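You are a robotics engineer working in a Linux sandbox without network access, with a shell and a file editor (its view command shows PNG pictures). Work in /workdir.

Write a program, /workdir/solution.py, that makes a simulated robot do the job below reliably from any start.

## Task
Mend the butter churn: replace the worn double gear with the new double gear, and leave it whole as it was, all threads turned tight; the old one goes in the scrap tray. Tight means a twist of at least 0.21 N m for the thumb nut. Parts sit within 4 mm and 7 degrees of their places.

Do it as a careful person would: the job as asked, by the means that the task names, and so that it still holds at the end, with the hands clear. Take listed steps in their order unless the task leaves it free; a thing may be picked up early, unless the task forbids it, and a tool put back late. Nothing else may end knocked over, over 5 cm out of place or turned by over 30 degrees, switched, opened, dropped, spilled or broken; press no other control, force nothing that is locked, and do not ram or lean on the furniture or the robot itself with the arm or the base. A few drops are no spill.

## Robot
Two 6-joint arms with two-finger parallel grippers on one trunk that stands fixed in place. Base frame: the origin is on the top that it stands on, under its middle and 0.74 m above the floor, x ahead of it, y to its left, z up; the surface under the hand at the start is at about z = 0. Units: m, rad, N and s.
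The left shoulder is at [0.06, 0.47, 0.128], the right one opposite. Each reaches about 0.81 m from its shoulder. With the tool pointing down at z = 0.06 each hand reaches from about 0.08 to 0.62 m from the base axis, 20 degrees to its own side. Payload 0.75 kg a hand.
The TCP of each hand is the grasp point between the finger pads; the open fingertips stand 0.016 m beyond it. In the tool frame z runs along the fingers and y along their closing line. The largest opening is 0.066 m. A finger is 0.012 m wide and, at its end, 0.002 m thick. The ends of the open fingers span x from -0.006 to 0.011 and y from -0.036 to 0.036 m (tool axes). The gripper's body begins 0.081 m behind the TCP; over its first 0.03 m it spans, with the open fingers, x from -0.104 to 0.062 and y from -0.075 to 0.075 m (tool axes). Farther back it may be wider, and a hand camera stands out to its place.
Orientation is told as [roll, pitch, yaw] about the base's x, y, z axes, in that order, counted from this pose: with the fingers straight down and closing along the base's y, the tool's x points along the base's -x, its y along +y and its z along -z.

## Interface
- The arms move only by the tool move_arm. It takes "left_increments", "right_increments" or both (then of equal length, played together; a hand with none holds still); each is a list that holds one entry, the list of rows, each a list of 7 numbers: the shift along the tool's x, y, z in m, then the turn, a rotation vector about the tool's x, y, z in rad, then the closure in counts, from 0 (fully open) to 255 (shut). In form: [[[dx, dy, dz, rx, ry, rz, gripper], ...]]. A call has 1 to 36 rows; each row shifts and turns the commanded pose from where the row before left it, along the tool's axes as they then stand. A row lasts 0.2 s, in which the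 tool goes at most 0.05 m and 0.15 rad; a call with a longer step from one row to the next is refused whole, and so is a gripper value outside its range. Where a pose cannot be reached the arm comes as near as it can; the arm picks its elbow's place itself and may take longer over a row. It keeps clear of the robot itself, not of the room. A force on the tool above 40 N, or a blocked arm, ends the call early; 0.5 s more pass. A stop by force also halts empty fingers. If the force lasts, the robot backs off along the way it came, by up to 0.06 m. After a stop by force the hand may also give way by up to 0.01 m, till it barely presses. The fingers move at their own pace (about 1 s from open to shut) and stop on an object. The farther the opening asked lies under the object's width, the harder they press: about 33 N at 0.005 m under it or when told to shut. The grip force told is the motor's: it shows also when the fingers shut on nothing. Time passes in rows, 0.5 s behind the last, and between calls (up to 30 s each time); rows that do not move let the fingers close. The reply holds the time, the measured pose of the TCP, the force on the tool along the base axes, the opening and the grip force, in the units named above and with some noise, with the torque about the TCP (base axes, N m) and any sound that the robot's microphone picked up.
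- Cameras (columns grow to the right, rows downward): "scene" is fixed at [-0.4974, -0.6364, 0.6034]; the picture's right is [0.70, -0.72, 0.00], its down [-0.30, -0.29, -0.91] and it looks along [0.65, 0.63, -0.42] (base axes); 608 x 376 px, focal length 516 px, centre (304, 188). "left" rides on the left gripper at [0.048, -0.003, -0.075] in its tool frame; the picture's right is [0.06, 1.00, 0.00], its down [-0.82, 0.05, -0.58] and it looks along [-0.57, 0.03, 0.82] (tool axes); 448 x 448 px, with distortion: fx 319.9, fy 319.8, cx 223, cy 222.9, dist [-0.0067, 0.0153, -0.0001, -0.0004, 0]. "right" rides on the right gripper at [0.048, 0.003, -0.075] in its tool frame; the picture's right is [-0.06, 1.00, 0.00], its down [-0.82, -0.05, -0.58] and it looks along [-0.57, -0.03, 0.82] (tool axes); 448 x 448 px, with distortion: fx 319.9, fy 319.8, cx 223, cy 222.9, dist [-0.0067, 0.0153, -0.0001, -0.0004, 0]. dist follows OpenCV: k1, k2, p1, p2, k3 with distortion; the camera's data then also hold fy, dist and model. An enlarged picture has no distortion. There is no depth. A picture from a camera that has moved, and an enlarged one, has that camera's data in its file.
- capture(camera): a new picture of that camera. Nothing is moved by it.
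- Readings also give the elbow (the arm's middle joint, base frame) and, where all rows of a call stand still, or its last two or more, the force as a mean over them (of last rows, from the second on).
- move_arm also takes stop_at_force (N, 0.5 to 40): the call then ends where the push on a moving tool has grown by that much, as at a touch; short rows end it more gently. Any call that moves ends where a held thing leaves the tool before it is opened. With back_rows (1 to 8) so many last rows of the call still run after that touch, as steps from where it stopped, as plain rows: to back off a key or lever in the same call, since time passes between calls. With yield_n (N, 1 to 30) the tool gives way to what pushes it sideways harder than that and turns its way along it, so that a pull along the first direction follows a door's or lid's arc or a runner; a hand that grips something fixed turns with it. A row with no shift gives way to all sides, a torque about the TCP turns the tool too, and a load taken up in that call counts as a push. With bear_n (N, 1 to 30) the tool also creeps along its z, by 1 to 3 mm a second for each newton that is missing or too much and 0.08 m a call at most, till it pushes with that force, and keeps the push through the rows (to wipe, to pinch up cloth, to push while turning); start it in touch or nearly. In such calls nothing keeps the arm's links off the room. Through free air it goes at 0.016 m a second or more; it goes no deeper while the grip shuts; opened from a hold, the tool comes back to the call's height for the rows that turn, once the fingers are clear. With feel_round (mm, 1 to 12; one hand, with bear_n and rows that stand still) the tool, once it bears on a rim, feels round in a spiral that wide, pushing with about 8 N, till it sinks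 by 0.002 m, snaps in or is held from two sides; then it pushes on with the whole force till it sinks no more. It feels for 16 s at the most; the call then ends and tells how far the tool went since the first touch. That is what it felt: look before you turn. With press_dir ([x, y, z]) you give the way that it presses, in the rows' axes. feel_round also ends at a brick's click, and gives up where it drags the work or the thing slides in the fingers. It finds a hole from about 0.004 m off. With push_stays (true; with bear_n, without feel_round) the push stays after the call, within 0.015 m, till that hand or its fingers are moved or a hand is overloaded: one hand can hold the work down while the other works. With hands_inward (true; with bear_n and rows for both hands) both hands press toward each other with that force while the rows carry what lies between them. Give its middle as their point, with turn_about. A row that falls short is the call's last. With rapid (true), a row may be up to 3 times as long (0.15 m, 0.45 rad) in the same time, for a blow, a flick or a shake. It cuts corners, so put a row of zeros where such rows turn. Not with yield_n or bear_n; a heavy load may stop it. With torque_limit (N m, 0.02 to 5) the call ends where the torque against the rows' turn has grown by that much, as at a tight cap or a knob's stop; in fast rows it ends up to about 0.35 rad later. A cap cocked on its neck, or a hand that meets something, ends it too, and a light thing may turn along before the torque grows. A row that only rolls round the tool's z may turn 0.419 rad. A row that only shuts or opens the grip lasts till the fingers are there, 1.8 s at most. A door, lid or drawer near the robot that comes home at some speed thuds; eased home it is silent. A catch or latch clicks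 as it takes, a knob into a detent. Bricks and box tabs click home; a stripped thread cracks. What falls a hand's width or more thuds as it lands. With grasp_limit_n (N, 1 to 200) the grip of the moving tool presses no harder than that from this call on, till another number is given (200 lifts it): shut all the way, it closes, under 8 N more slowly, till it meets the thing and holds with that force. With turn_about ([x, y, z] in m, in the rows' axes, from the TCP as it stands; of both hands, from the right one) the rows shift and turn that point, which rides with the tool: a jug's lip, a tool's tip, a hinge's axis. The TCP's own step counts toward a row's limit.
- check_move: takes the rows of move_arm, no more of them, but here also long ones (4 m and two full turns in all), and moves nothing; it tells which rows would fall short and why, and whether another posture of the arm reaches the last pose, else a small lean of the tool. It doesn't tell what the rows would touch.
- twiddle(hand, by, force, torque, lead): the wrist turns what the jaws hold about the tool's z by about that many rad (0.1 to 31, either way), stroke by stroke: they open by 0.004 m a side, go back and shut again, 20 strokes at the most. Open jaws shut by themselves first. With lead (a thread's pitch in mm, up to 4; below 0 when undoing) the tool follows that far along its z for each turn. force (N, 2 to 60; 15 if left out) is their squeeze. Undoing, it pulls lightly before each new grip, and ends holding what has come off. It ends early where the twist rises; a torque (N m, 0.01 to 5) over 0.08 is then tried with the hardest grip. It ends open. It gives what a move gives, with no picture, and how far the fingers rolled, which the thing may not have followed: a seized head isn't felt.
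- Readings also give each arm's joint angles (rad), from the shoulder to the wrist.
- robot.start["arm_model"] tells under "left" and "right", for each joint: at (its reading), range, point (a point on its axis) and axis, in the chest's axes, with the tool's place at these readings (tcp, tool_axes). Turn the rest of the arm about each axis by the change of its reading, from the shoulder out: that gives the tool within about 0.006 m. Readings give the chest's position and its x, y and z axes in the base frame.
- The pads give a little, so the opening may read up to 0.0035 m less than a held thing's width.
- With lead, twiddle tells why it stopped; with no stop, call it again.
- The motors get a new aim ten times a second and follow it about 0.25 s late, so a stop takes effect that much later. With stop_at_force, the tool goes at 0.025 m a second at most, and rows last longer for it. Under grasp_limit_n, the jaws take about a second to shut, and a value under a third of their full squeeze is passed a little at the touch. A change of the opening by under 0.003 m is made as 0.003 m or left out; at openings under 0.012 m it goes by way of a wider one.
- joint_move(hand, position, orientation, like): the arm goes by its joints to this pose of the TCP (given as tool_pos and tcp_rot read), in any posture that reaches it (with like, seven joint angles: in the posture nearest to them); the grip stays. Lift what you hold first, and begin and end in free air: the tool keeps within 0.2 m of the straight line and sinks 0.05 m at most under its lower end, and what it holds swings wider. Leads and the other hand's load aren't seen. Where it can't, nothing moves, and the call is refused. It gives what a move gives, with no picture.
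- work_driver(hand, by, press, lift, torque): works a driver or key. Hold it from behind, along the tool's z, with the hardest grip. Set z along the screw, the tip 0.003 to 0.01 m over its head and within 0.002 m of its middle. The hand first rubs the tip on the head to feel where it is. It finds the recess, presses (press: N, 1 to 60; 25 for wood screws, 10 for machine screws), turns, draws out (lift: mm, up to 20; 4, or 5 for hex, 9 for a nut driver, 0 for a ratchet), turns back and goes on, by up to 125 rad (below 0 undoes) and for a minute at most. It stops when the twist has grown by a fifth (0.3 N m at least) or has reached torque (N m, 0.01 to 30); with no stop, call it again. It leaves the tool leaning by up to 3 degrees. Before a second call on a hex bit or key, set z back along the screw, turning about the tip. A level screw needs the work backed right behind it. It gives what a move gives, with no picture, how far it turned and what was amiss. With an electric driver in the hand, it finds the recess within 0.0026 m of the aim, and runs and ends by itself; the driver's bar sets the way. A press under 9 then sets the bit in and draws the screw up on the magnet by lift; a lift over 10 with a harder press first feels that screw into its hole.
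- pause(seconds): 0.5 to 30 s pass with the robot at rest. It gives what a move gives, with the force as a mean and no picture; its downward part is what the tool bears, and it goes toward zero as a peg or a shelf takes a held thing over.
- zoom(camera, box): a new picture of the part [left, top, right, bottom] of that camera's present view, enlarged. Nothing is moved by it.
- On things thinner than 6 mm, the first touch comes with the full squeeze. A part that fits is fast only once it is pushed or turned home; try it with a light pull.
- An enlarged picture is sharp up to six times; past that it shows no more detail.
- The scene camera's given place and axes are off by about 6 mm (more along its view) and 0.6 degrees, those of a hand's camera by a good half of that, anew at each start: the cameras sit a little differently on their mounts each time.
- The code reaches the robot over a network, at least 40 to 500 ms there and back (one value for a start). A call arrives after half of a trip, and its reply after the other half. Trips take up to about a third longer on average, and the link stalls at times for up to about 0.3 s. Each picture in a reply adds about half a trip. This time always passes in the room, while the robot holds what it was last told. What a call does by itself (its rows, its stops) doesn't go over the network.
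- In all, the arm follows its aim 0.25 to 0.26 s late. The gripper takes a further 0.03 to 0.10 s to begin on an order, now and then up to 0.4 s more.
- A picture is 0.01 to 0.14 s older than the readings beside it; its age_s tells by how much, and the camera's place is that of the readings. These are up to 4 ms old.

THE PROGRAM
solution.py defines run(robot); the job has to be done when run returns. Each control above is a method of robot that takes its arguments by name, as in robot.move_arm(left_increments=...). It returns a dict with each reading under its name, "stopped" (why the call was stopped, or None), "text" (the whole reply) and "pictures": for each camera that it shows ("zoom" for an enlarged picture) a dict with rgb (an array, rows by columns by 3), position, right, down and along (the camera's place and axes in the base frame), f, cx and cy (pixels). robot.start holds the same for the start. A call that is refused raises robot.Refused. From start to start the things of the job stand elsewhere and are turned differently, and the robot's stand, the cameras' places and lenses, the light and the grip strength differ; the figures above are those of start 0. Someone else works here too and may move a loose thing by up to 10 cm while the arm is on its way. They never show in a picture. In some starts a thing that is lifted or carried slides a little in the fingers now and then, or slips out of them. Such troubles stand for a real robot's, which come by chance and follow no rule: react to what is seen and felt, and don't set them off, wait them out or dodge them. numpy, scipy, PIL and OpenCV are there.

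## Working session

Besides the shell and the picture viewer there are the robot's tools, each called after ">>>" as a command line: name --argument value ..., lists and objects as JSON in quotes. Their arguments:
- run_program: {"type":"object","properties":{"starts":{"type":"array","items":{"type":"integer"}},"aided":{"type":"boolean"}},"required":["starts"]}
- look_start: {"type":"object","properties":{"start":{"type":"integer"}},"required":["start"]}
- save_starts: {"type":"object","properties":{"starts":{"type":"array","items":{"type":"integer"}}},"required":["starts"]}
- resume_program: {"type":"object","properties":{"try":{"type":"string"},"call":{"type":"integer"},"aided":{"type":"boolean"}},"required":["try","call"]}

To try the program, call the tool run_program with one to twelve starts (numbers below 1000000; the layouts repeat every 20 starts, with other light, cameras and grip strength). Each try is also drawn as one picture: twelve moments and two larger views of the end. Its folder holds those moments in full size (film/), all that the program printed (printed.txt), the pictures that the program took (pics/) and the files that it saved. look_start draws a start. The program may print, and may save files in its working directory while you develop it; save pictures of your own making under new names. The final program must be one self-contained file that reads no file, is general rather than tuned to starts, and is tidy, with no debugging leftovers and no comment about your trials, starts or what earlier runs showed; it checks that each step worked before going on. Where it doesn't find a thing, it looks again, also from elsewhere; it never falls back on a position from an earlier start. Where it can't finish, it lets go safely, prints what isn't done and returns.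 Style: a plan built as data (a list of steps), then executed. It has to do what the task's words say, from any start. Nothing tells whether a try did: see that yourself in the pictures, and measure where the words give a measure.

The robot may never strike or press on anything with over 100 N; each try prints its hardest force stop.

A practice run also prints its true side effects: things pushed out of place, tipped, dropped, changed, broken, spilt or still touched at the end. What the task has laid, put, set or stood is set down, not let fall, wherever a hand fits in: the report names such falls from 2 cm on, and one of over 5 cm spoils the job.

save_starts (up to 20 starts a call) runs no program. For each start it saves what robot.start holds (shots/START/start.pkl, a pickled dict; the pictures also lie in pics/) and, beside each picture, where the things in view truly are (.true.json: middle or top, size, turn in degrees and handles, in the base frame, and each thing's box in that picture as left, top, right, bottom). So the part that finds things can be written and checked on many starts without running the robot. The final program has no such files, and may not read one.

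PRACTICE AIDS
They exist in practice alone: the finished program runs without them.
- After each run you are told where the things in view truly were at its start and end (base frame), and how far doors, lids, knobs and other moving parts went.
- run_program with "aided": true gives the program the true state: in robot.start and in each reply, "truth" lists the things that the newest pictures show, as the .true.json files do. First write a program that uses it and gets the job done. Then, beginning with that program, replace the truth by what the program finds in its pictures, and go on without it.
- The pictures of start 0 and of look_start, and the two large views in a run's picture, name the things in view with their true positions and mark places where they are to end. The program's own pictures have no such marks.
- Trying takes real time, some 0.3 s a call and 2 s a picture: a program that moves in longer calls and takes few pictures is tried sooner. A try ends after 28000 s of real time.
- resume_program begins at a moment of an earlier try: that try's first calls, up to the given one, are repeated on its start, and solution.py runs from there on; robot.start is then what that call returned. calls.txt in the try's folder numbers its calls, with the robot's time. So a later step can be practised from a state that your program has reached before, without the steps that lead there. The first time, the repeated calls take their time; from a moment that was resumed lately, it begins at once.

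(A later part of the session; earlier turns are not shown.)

```bash
cd /workdir && cat src/f_senses.py src/g_choices.py
```

```text
# ---------------------------------------------------------------- knowing where things are

SEEN, KNOWN = .55, .67   # the share of its edges that has to show of a thing in its place, and of one that is sought
SLACK = dict(loose=np.r_[4 * MM, 4 * MM, 2 * MM, .7 * DEG, .7 * DEG, 3 * DEG],
             seated=np.r_[1 * MM, 1 * MM, 1 * MM, .7 * DEG, .7 * DEG, 3 * DEG],
             lying=np.r_[6 * MM, 6 * MM, 6 * MM, 2 * DEG, 2 * DEG, 6 * DEG], leaning=(10 * MM, 15 * DEG),
             held=(2 * MM, 1.5 * DEG), churn=(4 * MM, 1 * DEG), wide=(6 * MM, 4 * DEG), unknown=(15 * MM, 5 * DEG))
SURVEY = [(.16, 10), (.2, 45), (.32, 50), (.32, 80), (.16, 75), (.18, 115)]   # distance and bearing from the shoulder
SIGHTINGS = [(.26, 0, 0), (.24, 70, 0), (.24, -70, .03), (.24, 0, .12)]   # distance, turn and lean for calibrating
LEDGES = dict(bridge=36 * MM, plate=142 * MM, churn=22 * MM)   # the level faces on which a part can come to lie
SWEEPS = 14
HIGH = .36


class Scene:
    """Keeps track of the things, finds them in pictures and moves the hands about between them."""

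    def __init__(self, robot):
        self.hands = [Hand(robot, side) for side in ('left', 'right')]
        self.things = things_of_the_job()
        self.churn, self.tray = self.things['churn'], self.things['scrap tray']
        self.room = Room(self.hands)
        self.busy = None

    def group(self, thing):
        return [other for other in self.things.values() if other.on is thing] + [thing]

    def items(self, but=()):
        """Shape and pose of all things whose place is known."""
        unknown = [member for thing in self.things.values() if thing.place is None for member in self.group(thing)]
        return [thing.item for thing in self.things.values() if thing not in [*but, *unknown]]

    def over_seat(self, part, T):
        """Tells whether a part in that pose is on its pin, its shaft or its studs."""
        off = inv(self.churn.T @ part.seat) @ T
        return length(off[:2, 3]) < 5 * MM and -6 * MM < off[2, 3] < part.free and tilt_of(off) < 10 * DEG

    # -- getting about

    def envelope(self, hand, but=()):
        load = self.group(hand)[:-1]
        return Envelope(hand, self.room.obstacles(self.items([*but, *load])), hand.opening,
                        [(part.shape, part.place) for part in load])

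    def high_posture(self, hand, distance, angle):
        inward = -np.sign(hand.shoulder[1])
        return hand.posture(pose(hand.shoulder * [1, 1, 0]) @ yawed(inward * angle * DEG)
                            @ pose([distance, 0, HIGH], FINGERS_DOWN))

    def travel(self, hand, q):
        """Brings a hand to a posture by the lowest way that is clear, with the other hand out of the way."""
        if q is None:
            raise Failed(f'the {hand.side} hand does not reach')
        if self.busy not in (None, hand):
            self.rest()
        self.busy, envelope = hand, self.envelope(hand)
        heights, routes = [*np.arange(max(hand.T[2, 3], hand.forward(q)[2, 3]), HIGH, .025), HIGH], []
        for height, (up, across, down) in ((z, route) for z in heights for route in hand.routes(q, z)):
            routes.append((min(map(envelope.of_arm, across)) - .01 * height, up + across + down))
            if routes[-1][0] > .75 * ROOMY:
                break
        if not hand.follow(max(routes, key=lambda pair: pair[0])[1]):
            raise Failed(f'the {hand.side} hand was stopped on its way')

    def rest(self):
        if self.busy:
            self.travel(self.busy, self.high_posture(self.busy, .2, 0))
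        self.busy = None

    def look_at(self, hand, point, distance, turn=0., lean=0., past=()):
        """A picture of a point, taken past the given items, or None where the hand gets no such picture."""
        envelope = self.envelope(hand)
        for q in hand.vantages(point, distance, turn, lean):
            eye = apply(hand.forward(q), hand.mount[:3, 3])
            if envelope.of_arm(q) > 15 * MM and not hidden(eye, point[None], past).any():
                self.travel(hand, q)
                return hand.look()
        return None

    def other(self, hand):
        return self.hands[hand is self.hands[0]]

    def nearest(self, point):
        return sorted(self.hands, key=lambda hand: length(hand.shoulder - point))

    def survey(self, hands):
        """Pictures of the whole table, taken as they are asked for."""
        for hand, place in product(hands, SURVEY):
            self.travel(hand, self.high_posture(hand, *place))
            yield hand.look()

    # -- seeing

    def parted(self, view, thing):
        """A thing with all that is on it, as a rigid group, and all else that may hide it."""
        group = self.group(thing)
        return ([(member.shape, pose() if member is thing else member.place) for member in group],
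                self.items(but=group) + view.fingers)

    def see(self, view, thing):
        """Tells whether a thing is about where it is thought to be, and if so notes just where."""
        rigid, others = self.parted(view, thing)
        kind = ('churn' if thing is self.churn else 'loose' if thing.on is None
                else 'held' if thing.on in self.hands else 'seated')
        guess = righted(thing.T, rigid[0][0].middle) if thing.upright and kind != 'held' else thing.T
        found = match(view, rigid, guess, others, SLACK[kind], (3, 2, 1, .7))
        if found.score < .75:
            turns = np.arange(4) * thing.period / 4 if 0 < thing.period < 1 else [0]
            guesses = [guess @ yawed(turn) for turn in turns]
            if kind == 'held':
                pads, line = apply(thing.on.T, PADS), thing.on.T[:3, 1]
                guesses += [nudged(guess, np.r_[0, 0, 0, line * swing * DEG], pads) for swing in range(-28, 29, 8)]
            again = search(view, rigid, guesses, others, 30, SLACK['wide'])
            found = again if again.score > found.score + .1 else found
        there = found.score > SEEN and found.count > (150 if thing is self.churn else 20)
        if there:
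            thing.put(found.T, thing.on)
        return there

    def recognise_churn(self, view, spot, yaws):
        """The best fit of the churn near a spot on the table, turned by about one of these yaws or the other way."""
        rigid, others = self.parted(view, self.churn)
        plain = [item for item in rigid if item[0] in (PLATE, BRIDGE, NUT, CRANK)]
        guesses = [pose(spot + z * UP) @ yawed(yaw) for yaw in yaws for z in (-.012, .012)]
        rough = search(view, plain, guesses, others, 40, SLACK['unknown'], tries=4).T
        fits = [match(view, rigid, rough @ yawed(yaw), others, (4 * MM, 2 * DEG), (3, 2, 1, .7)) for yaw in (0, np.pi)]
        return max(fits, key=lambda fit: fit.score)

    def recognise(self, view, thing, spot):
        """The fits of a thing that lies near a spot, in whatever way, that are to be believed."""
        if thing is self.churn:
            fits = [self.recognise_churn(view, spot, np.arange(0, np.pi, 10 * DEG))]
            return [fit for fit in fits if fit.score > KNOWN]
        (rigid, others), rough = self.parted(view, thing), view.halved()
        fits = [search(view, rigid, [pose(spot + z * UP) @ T for T in poses for z in (-.004, .004)],
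                       others, 22, SLACK['lying'], 6, rough) for poses in thing.ways_to_lie()]
        fits = [fit for fit in fits if abs(apply(fit.T, thing.shape.corners)[:, 2].min() - spot[2]) < 12 * MM]
        if isinstance(thing, Part) and all(fit.score < .8 for fit in fits):
            guesses = [pose(spot) @ T for T in thing.ways_to_lean()]
            fits.append(search(view, rigid, guesses, others, 22, SLACK['leaning'], 20, rough))
        return [fit for fit in fits if fit.score > KNOWN and self.plausible(view, thing, fit)]

    def plausible(self, view, thing, fit):
        """Tells whether a fit rests on a good part of the thing's edges, and keeps it out of other things."""
        if isinstance(thing, Part) and self.over_seat(thing, fit.T):
            return fit.count > 35
        cores = apply(fit.T, thing.shape.middles)
        inside = [shape.distances(apply(inv(T), cores)) < -3 * MM
                  for shape, T in self.items(but=self.group(thing)) + self.room.body if not shape.hollow]
        whole = len(view.edges([(thing.shape, fit.T)])[0])
        return fit.count > max(25, .4 * whole) and np.any([cores[:, 2] < -8 * MM, *inside], axis=0).mean() < .3

    def agreement(self, views, thing, T):
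        """How well pictures from several sides bear out a pose; below zero they don't."""
        total = 0
        for view in views:
            rigid, others = self.parted(view, thing)
            fit = search(view, rigid, [T], others, 12, SLACK['lying'], tries=1)
            total += fit.evidence if fit.score > SEEN and fit.count > 20 else -np.inf
        return total

    # -- searching

    def mark_of(self, thing):
        """The shape by which a thing is picked out from afar."""
        return PLATE if thing is self.churn else thing.shape

    def floors(self, thing):
        """The ledges and the table, on which a thing may lie, each as its height and a test for points on it."""
        for name, z in LEDGES.items() if isinstance(thing, Part) and thing.place is not None else ():
            ledge = self.things[name]
            if ledge is not thing and ledge.upright:
                yield (ledge.T[2, 3] + z,
                       lambda P: ledge.shape.distances(apply(inv(ledge.T), P) * [1, 1, 0] + (z - MM) * UP) < 0)
        yield 0., lambda P: self.room.at(ndimage.binary_erosion(self.room.open), P)

    def telltales(self, view, thing):
        """For each pixel that may show the thing, the height of the floor behind it; for the others, -1."""
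        tint = self.mark_of(thing).tint
        if not isinstance(thing, Part):
            return ndimage.binary_opening(view.tints[tint], iterations=2) - 1.
        known, heights = self.items(but=[thing]) + self.room.body + view.fingers, np.full(view.sharp.shape, -1.)
        edged = view.sharp & ~view.cover([item for item in known if item[0].hollow], 10)
        if tint:
            edged &= ndimage.binary_dilation(view.tints[tint], iterations=2)
        for z, on_floor in self.floors(thing):
            P = view.at_height(view.grid, z)
            bare = on_floor(P)
            bare[bare] = ~hidden(view.eye, P[bare] + 4 * MM * UP, known)
            bare = np.kron(bare.reshape(view.grid.shape[:2]), np.ones((2, 2)))
            heights[edged & (ndimage.distance_transform_edt(bare) > 5)] = z
        return heights

    def spots(self, views, thing):
        """Places where pictures show what may be the thing, each with its picture, the likeliest first."""
        shape, found = self.mark_of(thing), []
        area, rise = ConvexHull(shape.corners[:, :2]).volume, shape.middle[2]
        for view in views:
            for pixel, size, fullness, z in blobs(self.telltales(view, thing)):
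                spot, right, down = view.at_height(pixel + [[0, 0], [1, 0], [0, 1]], z + rise) - rise * UP
                share = size * length(np.cross(right - spot, down - spot)) / area
                if .15 < share < 6 and length(self.nearest(spot)[0].shoulder - spot) < .65:
                    doubt = abs(np.log(share)) - 2 * np.log(min(fullness, 4)) + 3 * length(spot - view.eye)
                    found.append((doubt, spot, view))
        return [entry[1:] for entry in sorted(found, key=lambda entry: entry[0])]

    def picture_of(self, thing, point, distance, turn=0.):
        """A picture of a point where a thing is sought, by the nearest hand that gets a clear view, or None."""
        for hand in self.nearest(point):
            if not hand.hold:
                hand.set_opening(MAX_OPENING)
            view = self.look_at(hand, point, distance, turn, past=self.items(but=self.group(thing)))
            if view:
                if thing is not self.churn:
                    self.see(view, self.churn)
                return view
        return None

    def sweep(self, thing):
        """Pictures of ever less likely places, beginning round where a thing last was."""
        known, cells = self.items(but=self.group(thing)), self.room.cells
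        points = [cells[::2, ::2][self.room.free(known)[::2, ::2] > 0] if not z else
                  (cells + z * UP)[on_floor(cells.reshape(-1, 3) + z * UP).reshape(cells.shape[:2])][::3]
                  for z, on_floor in self.floors(thing)]
        P = np.vstack(points) + 8 * MM * UP
        chance = (length((P - thing.middle)[:, :2]) + .06) ** -2.5
        neighbours = length(P[:, None, :2] - P[:, :2]) < .07
        for k in range(SWEEPS):
            target = P[(chance * (neighbours @ chance)).argmax()]
            chance[length(P - target) < .03] *= .2
            view = self.picture_of(thing, target, .28, k % 3 * 120 * DEG)
            if view:
                chance[view.unhidden(P, known + view.fingers) & (length(P - view.eye) < .42)] *= .08
                yield view

    def leads(self, thing, views):
        """Spots where a thing may be: as the pictures show, where it last was, round there, and anywhere."""
        yield from (spot for spot, _ in self.spots(views, thing)[:4])
        loose, pictures = isinstance(thing, Part), self.survey(self.hands)
        if thing.place is not None:
            last = thing.middle * [1, 1, 0]
            if loose and length((apply(self.churn.T, thing.seat[:3, 3]) - last)[:2]) < .06:
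                yield apply(self.churn.T, thing.seat[:3, 3]) + 4 * MM * UP
            yield last + UP * next((z for z, on_floor in self.floors(thing) if on_floor(last[None])), 0.)
            pictures = chain(self.sweep(thing), pictures)
        for view in pictures:
            yield from (spot for spot, _ in self.spots([view], thing)[:3])
        if loose:
            for turn in np.arange(8) * np.pi / 4:
                yield apply(self.churn.T, np.array([82 * np.cos(turn), 58 * np.sin(turn), 22]) * MM)
            yield from (apply(self.tray.T, [x, 0, 0]) for x in (-.02, .02))

    def look_closely(self, thing, spot, turn):
        """Tells whether a thing is at a spot, as seen from two sides, and if so notes how it lies."""
        shape, views, fits = self.mark_of(thing), [], []
        distance = .115 + .7 * length(np.ptp(shape.corners[:, :2], axis=0))
        for side in (turn, turn + 80 * DEG):
            view = self.picture_of(thing, spot + shape.middle[2] * UP, distance, side)
            if view:
                views.append(view)
                closer = [other for other, _ in self.spots([view], thing) if 8 * MM < length(other - spot) < .05]
                fits += [fit for there in [spot, *closer[:1]] for fit in self.recognise(view, thing, there)]
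            if not fits:
                return False
            spot = np.r_[apply(max(fits, key=lambda fit: fit.evidence).T, shape.middle)[:2], spot[2]]
        support, T = max(((self.agreement(views, thing, fit.T), fit.T) for fit in fits), key=lambda pair: pair[0])
        if support > 0:
            thing.put(T, self.churn if isinstance(thing, Part) and self.over_seat(thing, T) else None)
        return support > 0

    def find(self, thing, views=()):
        """Follows all leads, each twice at most, till the thing is found."""
        thing.missing, tried = True, []
        for spot in self.leads(thing, views):
            visits = sum(length(spot - other) < .02 for other in tried)
            tried.append(spot)
            if visits < 2 and self.look_closely(thing, spot, -visits * 80 * DEG):
                thing.missing = False
                return
        raise Lost(f'the {thing.name} is not to be found')

    def check(self, hand, part):
        """Looks at a part and at what it is on, and tells whether both are in place. What isn't is searched for."""
        view = hand.look()
        for thing in filter(None, (part.on, part)):
            if not self.see(view, thing):
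                self.find(thing)
                return False
        return True

    # -- first look

    def look_round(self):
        """Finds the things, maps the table and learns how the arms and cameras differ from their readings."""
        views = list(self.survey(self.hands))
        for hand in self.hands:
            own = [view for view in views if view.hand is hand]
            hand.find_balance(own)
            if not any(hand.find_mount(view) for view in own[::-1]):
                raise Failed(f'the {hand.side} camera does not show its fingers')
        views = [view.hand.place(view) for view in views]
        self.find_churn(views)
        self.room.chart(views, self.items())
        views = [view.hand.place(view) for view in views + self.calibrate()]
        self.room.chart(views, self.items())
        self.find(self.tray, views)
        self.room.chart(views, self.items())
        self.find(self.things['new gear'], views)
        self.room.chart(views, self.items())

    def find_churn(self, views):
        """Finds the churn without going near it, for the readings are still rough."""
        again = (entry for view in self.survey(self.hands) for entry in self.spots([view], self.churn))
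        for spot, view in chain(self.spots(views, self.churn), again):
            for found in self.recognise(view, self.churn, spot):
                return self.churn.put(levelled(found.T), None)
        raise Failed('the churn is not to be found')

    def calibrate(self):
        """Lets each hand look at the churn from several sides, and returns the pictures."""
        calibration, views = Calibration(self.hands, PLATE.middle), []
        for hand in self.nearest(self.churn.T[:3, 3]):
            count = 0
            for distance, turn, lean in SIGHTINGS * 2:
                view = self.look_at(hand, apply(self.churn.T, .16 * UP), distance, turn * DEG, lean)
                if view is None:
                    continue
                views.append(view)
                here, yaws = self.churn.T[:3, 3] * [1, 1, 0], yaw_of(self.churn.T) + np.array([-6, 0, 6]) * DEG
                spots = [here] + [spot for spot, _ in self.spots([view], self.churn) if length(spot - here) < .12]
                fits = (self.recognise_churn(view, spot, yaws) for spot in spots)
                found = next((fit for fit in fits if fit.score > KNOWN), None)
                if found:
                    self.churn.put(levelled(calibration.add(view, found)), None)
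                    count += 1
                if count == len(SIGHTINGS):
                    break
            if count < 2:
                raise Failed(f'the {hand.side} camera does not make out the churn')
        return views

# ---------------------------------------------------------------- choosing hands, grips and places

EDGE_ZONE = .2   # where there is room, parts are kept this far from the table's edge, most of all those that roll


class Planner(Scene):
    """Chooses how to take a part and where to leave it. Nothing is moved by this."""

    def __init__(self, robot):
        super().__init__(robot)
        self.reserved, self.blocked = {}, []

    def judge(self, hand, part, places):
        """A function that gives, for a grip on the part, the best of these places: its merit, clearance and pose.

        The merit is the arm's clearance, less a little for stretch and roll, and more where the way was blocked before.
        """
        seated = self.over_seat(part, places[0])
        obstacles = self.room.obstacles(self.items([part, *(self.group(self.churn) if seated else ())]))
        stroke = .9 if seated and part.shape is NUT else 0

        def rate(grip, T):
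            tool = T @ grip.T
            q, above = map(hand.posture, (tool, backed(tool, max(part.hover(grip), seated * (part.free + 5 * MM)))))
            if q is None or above is None or abs(q[5]) > 2.7 - stroke:
                return -np.inf, -np.inf, T
            postures = [q + [0, 0, 0, 0, 0, roll] for roll in {-stroke, 0, stroke}]
            postures += [] if grip.proper else [above, *hand.ascent(above, TALLEST)]
            clearance = min(map(Envelope(hand, obstacles, grip.opening).of_arm, postures))
            setbacks = sum(other is hand and length(gap(tool, goal) * [1, 1, 1, .1, .1, .1]) < .03
                           for other, goal in self.blocked)
            strain = .03 * length(tool[:2, 3] - hand.shoulder[:2]) + .001 * abs(q[5])
            return clearance - strain - .02 * setbacks, clearance, T

        return lambda grip: max((rate(grip, T) for T in places), key=lambda rating: rating[0])

    def gets_at(self, hand, part, place, room=6 * MM):
        judge = self.judge(hand, part, [place])
        return any(judge(grip)[1] > room for grip in part.grips)

    def handy(self, part):
        """Tells whether a part is seated, or stands on the table where it can be taken in a proper grip."""
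        return part.on is self.churn or (part.upright and part.T[2, 3] < 12 * MM
                                         and any(self.gets_at(hand, part, part.T, 2 * MM) for hand in self.hands))

    def choose_grip(self, part, goals=(), hands=()):
        """The hand and grip that suit the part's place best and, if any does, one of the goals too.

        For a part that is not handy, it is the grip in which it can be set down most nearly upright.
        """
        if part.on in self.hands:
            return part.on, part.grip_of(part.on)
        options, grips = [], part.grips if self.handy(part) else list(part.pinches())
        for hand in hands or self.hands:
            here, there = self.judge(hand, part, [part.T]), self.judge(hand, part, goals or [part.T])
            for grip in grips:
                merit, clearance, _ = here(grip)
                if grip.proper and merit > -np.inf:
                    options.append((merit + max(there(grip)[0], -1), hand, grip))
                elif clearance > 0:
                    options.append((merit - .04 * tilt_of(part.set_down(grip)) - (clearance < 4 * MM), hand, grip))
        if not options:
            raise Failed(f'the {part.name} is out of reach')
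        return max(options, key=lambda option: option[0])[1:]

    def choose_goal(self, hand, part, grip, goals):
        merit, _, goal = self.judge(hand, part, goals)(grip)
        return goal if grip.fit_for_use and merit > -np.inf else None

    def free_place(self, hand, part, grip, takers=()):
        """A pose on the bare table at which this hand can leave the part and the takers can get at it."""
        items = self.items(but=[part]) + [(other.shape, T) for other, T in self.reserved.items() if other is not part]
        free, cells, lying = self.room.free(items), self.room.cells, part.set_down(grip)
        envelope = Envelope(hand, self.room.obstacles(items), grip.opening, [(part.shape, inv(grip.T))])
        spans = np.array([length(cells - taker.shoulder * [1, 1, 0]) for taker in {hand, *takers}])
        brink = np.maximum(0, EDGE_ZONE - self.room.inland) * (2 if part.period < np.pi else .5)
        cost = spans.max(0) + .5 * length(cells - self.churn.T[:3, 3]) + brink
        turns = np.array([0, 1, -1, 2, -2, 3, -3, 4, -4, 5, -5, 6]) * 30 * DEG

        def fitting(spot, margin):
            for turn in turns + bearing(spot - hand.shoulder):
                goal = pose(spot) @ yawed(turn) @ lying
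                if (self.room.at(free, apply(goal, part.shape.dots)).min() > margin
                        and envelope.of_tool(goal @ grip.T) > .7 * margin):
                    yield goal

        def workable(goal, margin):
            tool = goal @ grip.T
            q, back, up = map(hand.posture, (tool, backed(tool, part.hover(grip)), raised(tool, .08)))
            return (q is not None and back is not None and up is not None and abs(q[5]) < 2.6
                    and all(envelope.of_arm(above) > .7 * margin for above in [back, *hand.ascent(q, HIGH)])
                    and all(self.gets_at(taker, part, goal) for taker in takers))

        for margin in (22 * MM, 12 * MM) if grip.proper else (50 * MM, 22 * MM, 12 * MM):
            usable = (free > margin + 10 * MM) & (spans.min(0) > .195) & (spans.max(0) < .56)
            for spot in cells[usable][np.argsort(cost[usable])]:
                for goal in islice(fitting(spot, margin), 2):
                    if workable(goal, margin):
                        return goal
        return None
```

```bash
cd /workdir && cat src/h_job.py src/i_plan.py
```

```text
# ---------------------------------------------------------------- handling the parts

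TRIES = 4
TRAY_FLOOR = 4 * MM
SPARE = ('cap', 'crank', 'collar', 'first nut', 'second nut', 'new gear')   # may be cleared away, in this order
PITCH, THREAD = 1.25 * MM, 7 * MM   # of the nuts, and how far they rise till they are off
TWISTS = (.3, .3, .27, .24)         # N m, asked for in turn in case the fingers slip
ROLL = 2.85                         # how far the wrist is rolled either way


class Job(Planner):
    """The steps of the job, and the handling that they are made of."""

    # -- taking

    def reach_for(self, part, goals=(), hands=()):
        """Puts the open fingers of a hand round the part, and returns that hand."""
        for _ in range(TRIES):
            hand, grip = self.choose_grip(part, goals, hands)
            part.grip, hover = grip, part.hover(grip)
            hand.set_opening(grip.opening)
            self.travel(hand, hand.posture(backed(part.T @ grip.T, hover)))
            if self.check(hand, part):
                tool = part.T @ grip.T
                hand.go(backed(tool, hover - 8 * MM), step=.01)
                if hand.go(tool, step=.005, stop_at_force=10):
                    hand.settle(tool, 1 * MM)
                    return hand
                self.blocked.append((hand, tool))
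                hand.go(backed(tool, hover), step=.01)
        raise Failed(f'the fingers do not get round the {part.name}')

    def lift(self, hand, part, height):
        """Shuts the fingers on a part and draws it out by that much."""
        on, start = part.on, hand.T
        hand.grip(0, grasp_limit_n=200)
        if abs(hand.opening - part.grip.width) < 2.5 * MM:
            part.put(part.T, hand)
            part.place[1, 3] -= apply(part.place @ part.grip.T, PADS)[1]
            hand.hold = hand.opening
            if hand.go(backed(hand.T, height), step=.005, stop_at_force=15):
                return
            hand.go(start, step=.005, stop_at_force=5, touching=True)
        self.let_go(hand, part, on)
        raise Failed(f'the {part.name} does not come away')

    def take(self, part, goals=(), hands=()):
        """Lifts a part off the table or the churn, and returns the hand that has it."""
        if part.on not in self.hands:
            hand = self.reach_for(part, goals, hands)
            clear = 15 * MM if part.grip.proper else part.hover(part.grip)
            self.lift(hand, part, part.free if part.on is self.churn else clear)
        return part.on

    def fetch(self, part, target, goals):
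        """Gets a part into a hand that reaches a goal on the target, by way of the table if need be.

        The goals are poses in the target's frame. Returns the hand and its goal.
        """
        for _ in range(2 * TRIES):
            places = [target.T @ goal for goal in goals]
            hand, grip = self.choose_grip(part, places)
            place = self.choose_goal(hand, part, grip, places)
            if place is None:
                takers = [self.other(hand)] if grip.fit_for_use else []
                self.make_room(hand, part, grip, takers)
                self.park(self.take(part, hands=[hand]), part, takers)
            elif part.on is not hand:
                self.take(part, places)
            else:
                return hand, inv(target.T) @ place
        raise Failed(f'no hand can bring the {part.name} to its place')

    # -- putting down

    def bring(self, hand, part, goal, height):
        """Carries a part to that height over a goal, or as near as the arm gets."""
        q = hand.posture(goal @ inv(part.place))
        self.travel(hand, q if q is None else hand.ascent(q, hand.forward(q)[2, 3] + height)[-1])

    def glance(self, hand, part, target):
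        """Looks at the part in the hand and at its target, and tells whether that is in its place."""
        view = hand.look()
        self.see(view, part)
        there = self.see(view, target)
        if there and target is self.churn and part.follows:
            self.see(view, self.things[part.follows])
        return there

    def offer(self, part, target, goals, height):
        """Brings a part, well held, to that height over one of its goals. Returns the hand and that goal."""
        for _ in range(TRIES):
            hand, goal = self.fetch(part, target, goals)
            self.bring(hand, part, target.T @ goal, height)
            if not self.glance(hand, part, target):
                self.find(target)
            elif part.grip_of(hand).fit_for_use:
                return hand, goal
        raise Failed(f'the {part.name} is not brought to the {target.name}')

    def touch_down(self, hand, part, goal):
        """Lowers the part till it stands, and tells whether that was at the height of the goal."""
        if hand.go(raised(goal, 15 * MM) @ inv(part.place), step=.008):
            for _ in range(2):
                hand.go(raised(goal, -12 * MM) @ inv(part.place), step=.002, stop_at_force=4, touching=True)
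                if -9 * MM < part.T[2, 3] - goal[2, 3] < 5 * MM:
                    return True
        hand.go(raised(goal, .04) @ inv(part.place), step=.01)
        return False

    def let_go(self, hand, part, on):
        """Opens the fingers, draws back from the part and makes sure where it has stayed."""
        grip = part.grip_of(hand)
        part.put(part.T, on)
        hand.grip(grip.opening)
        hand.go(backed(hand.T, part.hover(grip)), step=.01)
        if part.upright:
            self.check(hand, part)
        else:
            self.find(part)

    def make_room(self, hand, part, grip, takers=()):
        """A free place for the part; where there is none, the other hand first clears parts over to its side."""
        other = self.other(hand)
        goal = self.free_place(hand, part, grip, takers)
        for spare in [self.things[name] for name in SPARE]:
            if (goal is None and spare.on is None and spare is not part and part.on is not hand
                    and length((spare.middle - hand.shoulder)[:2]) < .58 and self.gets_at(other, spare, spare.T)):
                self.park(self.take(spare, hands=[other]), spare)
                goal = self.free_place(hand, part, grip, takers)
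        if goal is None:
            raise Failed(f'there is no room on the table for the {part.name}')
        return goal

    def park(self, hand, part, takers=()):
        goal = self.make_room(hand, part, part.grip_of(hand), takers)
        self.bring(hand, part, goal, .04)
        self.see(hand.look(), part)
        if not self.touch_down(hand, part, goal):
            self.room.bare &= length(self.room.cells - goal[:3, 3]) > .03
            raise Failed(f'the {part.name} found no level place on the table')
        self.let_go(hand, part, None)

    # -- fitting

    def seat_of(self, part):
        """The pose in the churn in which a part belongs, turned to mesh with the one that it follows."""
        lead = self.things.get(part.follows)
        return part.seat @ yawed(part.ratio * wrapped(yaw_of(lead.place), lead.period) if lead else 0)

    def insert(self, part, short=0.):
        """Slides a part down onto its pin, shaft or studs, to within short of its seat, and keeps hold of it."""
        seat = self.seat_of(part)
        turns = np.arange(0, 2 * np.pi, part.period or 30 * DEG) if part.period < np.pi else [0]
        hand, goal = self.offer(part, self.churn, [seat @ yawed(turn) for turn in turns], part.free + 5 * MM)
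        turn = inv(seat) @ goal

        def tool(height):
            return self.churn.T @ raised(self.seat_of(part), height) @ turn @ inv(part.place)

        def still_high():
            return (inv(self.churn.T @ part.seat) @ part.T)[2, 3]

        hand.go(tool(part.free), step=.005)
        for _ in range(TRIES):
            hand.go(tool(part.snug + 3.5 * MM), step=.005, stop_at_force=10)
            self.glance(hand, part, self.churn)
            hand.settle(tool(part.snug + 3 * MM), .5 * MM)
            hand.go(tool(part.snug + 1.5 * MM), step=.003)
            for wiggle in range(4):
                hand.go(tool(short - 6 * MM), step=.003, stop_at_force=5, touching=True)
                if still_high() < short + 2.5 * MM:
                    return hand
                if wiggle < 3:
                    hand.wiggle((1.5 + wiggle) * MM, part.play)
            hand.go(raised(hand.T, part.free - still_high()), step=.005)
        raise Failed(f'the {part.name} does not go on')

    def check_seated(self, part):
        off = inv(part.seat) @ part.place
        if part.on is not self.churn or length(off[:3, 3]) > 2.5 * MM or tilt_of(off) > 5 * DEG:
            raise Failed(f'the {part.name} is not in its seat')

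    def in_tray(self, part):
        return part.on not in self.hands and self.tray.distances(part.middle - 10 * MM * UP)[0] < 0

    # -- threads

    @staticmethod
    def lift_of(nut):
        return nut.place[2, 3] - nut.seat[2, 3]

    def roll_range(self, hand):
        """How far the wrist can roll either way without coming near the trunk."""
        envelope = self.envelope(hand, self.group(self.churn))
        least = min(10 * MM, envelope.of_tool(hand.T) - 2 * MM)
        ends = []
        for way in (-1, 1):
            roll = hand.q[5]
            while way * roll < ROLL and envelope.of_tool(hand.forward(np.r_[hand.q[:5], roll + way * .15])) > least:
                roll = np.clip(roll + way * .15, -ROLL, ROLL)
            ends.append(roll)
        if ends[1] - ends[0] < .6:
            raise Failed(f'the {hand.side} hand has no room to turn')
        return ends

    def regrip(self, hand, nut, roll, squeeze):
        """Opens, rolls the wrist to that angle, looks at the nut and takes it again."""
        hand.grip(nut.grip.opening)
        hand.send(hand.roll(roll - hand.q[5]))
        view = hand.look()
        if self.see(view, self.churn):
            self.see(view, nut)
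        grip = nut.grips[0].T
        hand.settle(nut.T @ yawed(yaw_of(hand.T @ inv(nut.T @ grip))) @ grip, .8 * MM)
        hand.grip(0, grasp_limit_n=squeeze)
        if abs(hand.opening - nut.grip.width) > 3 * MM:
            self.let_go(hand, nut, self.churn)
            raise Failed(f'the {nut.name} is not between the fingers')

    def turn(self, hand, nut, roll, **how):
        """Turns the nut by rolling the wrist to that angle; returns the turn and whether nothing stopped it."""
        start, height = hand.q[5], self.lift_of(nut)

        def rise(angle):
            return np.clip(height - angle * PITCH / (2 * np.pi), 0, THREAD) - height

        done = hand.send(hand.roll(roll - start, rise(roll - start)), **how)
        nut.place = raised(nut.place, rise(hand.q[5] - start))
        return hand.q[5] - start, done

    # -- the steps

    def reserve_room(self, name):
        part = self.things[name]
        hand, grip = self.choose_grip(part)
        self.reserved[part] = self.make_room(hand, part, grip)

    def lay_aside(self, name):
        part = self.things[name]
        for _ in range(TRIES):
            if part.on is None and self.handy(part):
                self.reserved.pop(part, None)
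                return
            self.reserve_room(name)
            self.park(self.take(part), part)
        raise Failed(f'the {name} does not stand free')

    def unscrew(self, name):
        nut = self.things[name]
        if nut.on is self.churn:
            self.reserve_room(name)
            hand = self.reach_for(nut)
            low, high = self.roll_range(hand)
            left = ((THREAD - self.lift_of(nut)) / PITCH + .6) * 2 * np.pi
            while left > 0:
                self.regrip(hand, nut, high, 200)
                turned, ran_free = self.turn(hand, nut, low)
                left += turned
                if not ran_free and turned > -.5:
                    self.let_go(hand, nut, self.churn)
                    raise Failed(f'the {name} does not turn')
            self.lift(hand, nut, nut.free - THREAD)
        self.lay_aside(name)

    def scrap(self, name):
        part = self.things[name]
        if not self.in_tray(part):
            goals = [pose(TRAY_FLOOR * UP) @ yawed(k * np.pi / 4) for k in range(8)]
            hand, goal = self.offer(part, self.tray, goals, .07)
            if self.touch_down(hand, part, levelled(self.tray.T) @ goal):
                self.let_go(hand, part, self.tray)
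        if not self.in_tray(part):
            raise Failed(f'the {name} is not in the tray')

    def fit(self, name):
        part = self.things[name]
        self.let_go(self.insert(part), part, self.churn)
        self.check_seated(part)

    def screw_on(self, name):
        nut = self.things[name]
        if nut.on is self.churn:
            hand = self.reach_for(nut)
        else:
            hand = self.insert(nut, short=THREAD)
            nut.put(nut.T, self.churn)
            hand.grip(nut.grip.opening)
        low, high = self.roll_range(hand)
        left = (THREAD / PITCH + 4) * 2 * np.pi
        while left > 0:
            self.regrip(hand, nut, low, 12)
            turned, ran_free = self.turn(hand, nut, high, torque_limit=.1)
            left -= max(turned, 1)
            if not ran_free:
                self.regrip(hand, nut, (low + high) / 2, 200)
                if any(hand.twist(torque, PITCH) for torque in TWISTS):
                    break
        self.let_go(hand, nut, self.churn)
        self.check_seated(nut)
        if left <= 0:
            raise Failed(f'the {name} does not get tight')

    # -- when something has gone wrong

    def carried(self):
        return [part for part in self.things.values() if part.on in self.hands]

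    def write_off_drops(self):
        for part in self.carried():
            hand = part.on
            if not hand.hold:
                part.put(part.T, None)
                part.missing = True
                hand.grip(MAX_OPENING)

    def take_stock(self):
        """Sets down what the hands carry, and finds whatever has gone astray."""
        self.write_off_drops()
        for part in self.carried():
            self.park(part.on, part)
        for thing in self.things.values():
            if thing.missing:
                self.find(thing)

    def withdraw(self):
        """Lowers what is still carried onto whatever is under it, lets go and takes the hands away."""
        self.write_off_drops()
        for part in self.carried():
            hand = part.on
            self.busy = hand
            hand.go(raised(hand.T, -part.middle[2]), step=.005, stop_at_force=5, touching=True)
            part.put(part.T, None)
            hand.grip(part.grip.opening)
        self.rest()

# ---------------------------------------------------------------- the plan

PLAN = [
    ('look_round',),
    ('reserve_room', 'bridge'),
    ('lay_aside', 'cap'),
    ('lay_aside', 'crank'),
    ('lay_aside', 'collar'),
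    ('unscrew', 'first nut'),
    ('unscrew', 'second nut'),
    ('lay_aside', 'bridge'),
    ('lay_aside', 'crank gear'),
    ('scrap', 'worn gear'),
    ('fit', 'new gear'),
    ('fit', 'crank gear'),
    ('fit', 'bridge'),
    ('screw_on', 'second nut'),
    ('screw_on', 'first nut'),
    ('fit', 'collar'),
    ('fit', 'crank'),
    ('fit', 'cap'),
    ('rest',),
]
ATTEMPTS = 8


def carry_out(job, action, *names):
    """Does one step, beginning it anew where something goes wrong. Tells whether it is done."""
    for _ in range(ATTEMPTS):
        try:
            job.take_stock()
            getattr(job, action)(*names)
            return True
        except Failed as trouble:
            print(f'{" ".join([action, *names])}: {trouble}')
            if isinstance(trouble, Lost):
                break
    return False


def run(robot):
    job = Job(robot)
    for k, step in enumerate(PLAN):
        if not carry_out(job, *step):
            print('Not done:', '; '.join(' '.join(step) for step in PLAN[k:]))
            for last_resort in (job.take_stock, job.withdraw):
                with suppress(Failed):
                    last_resort()
            return
```

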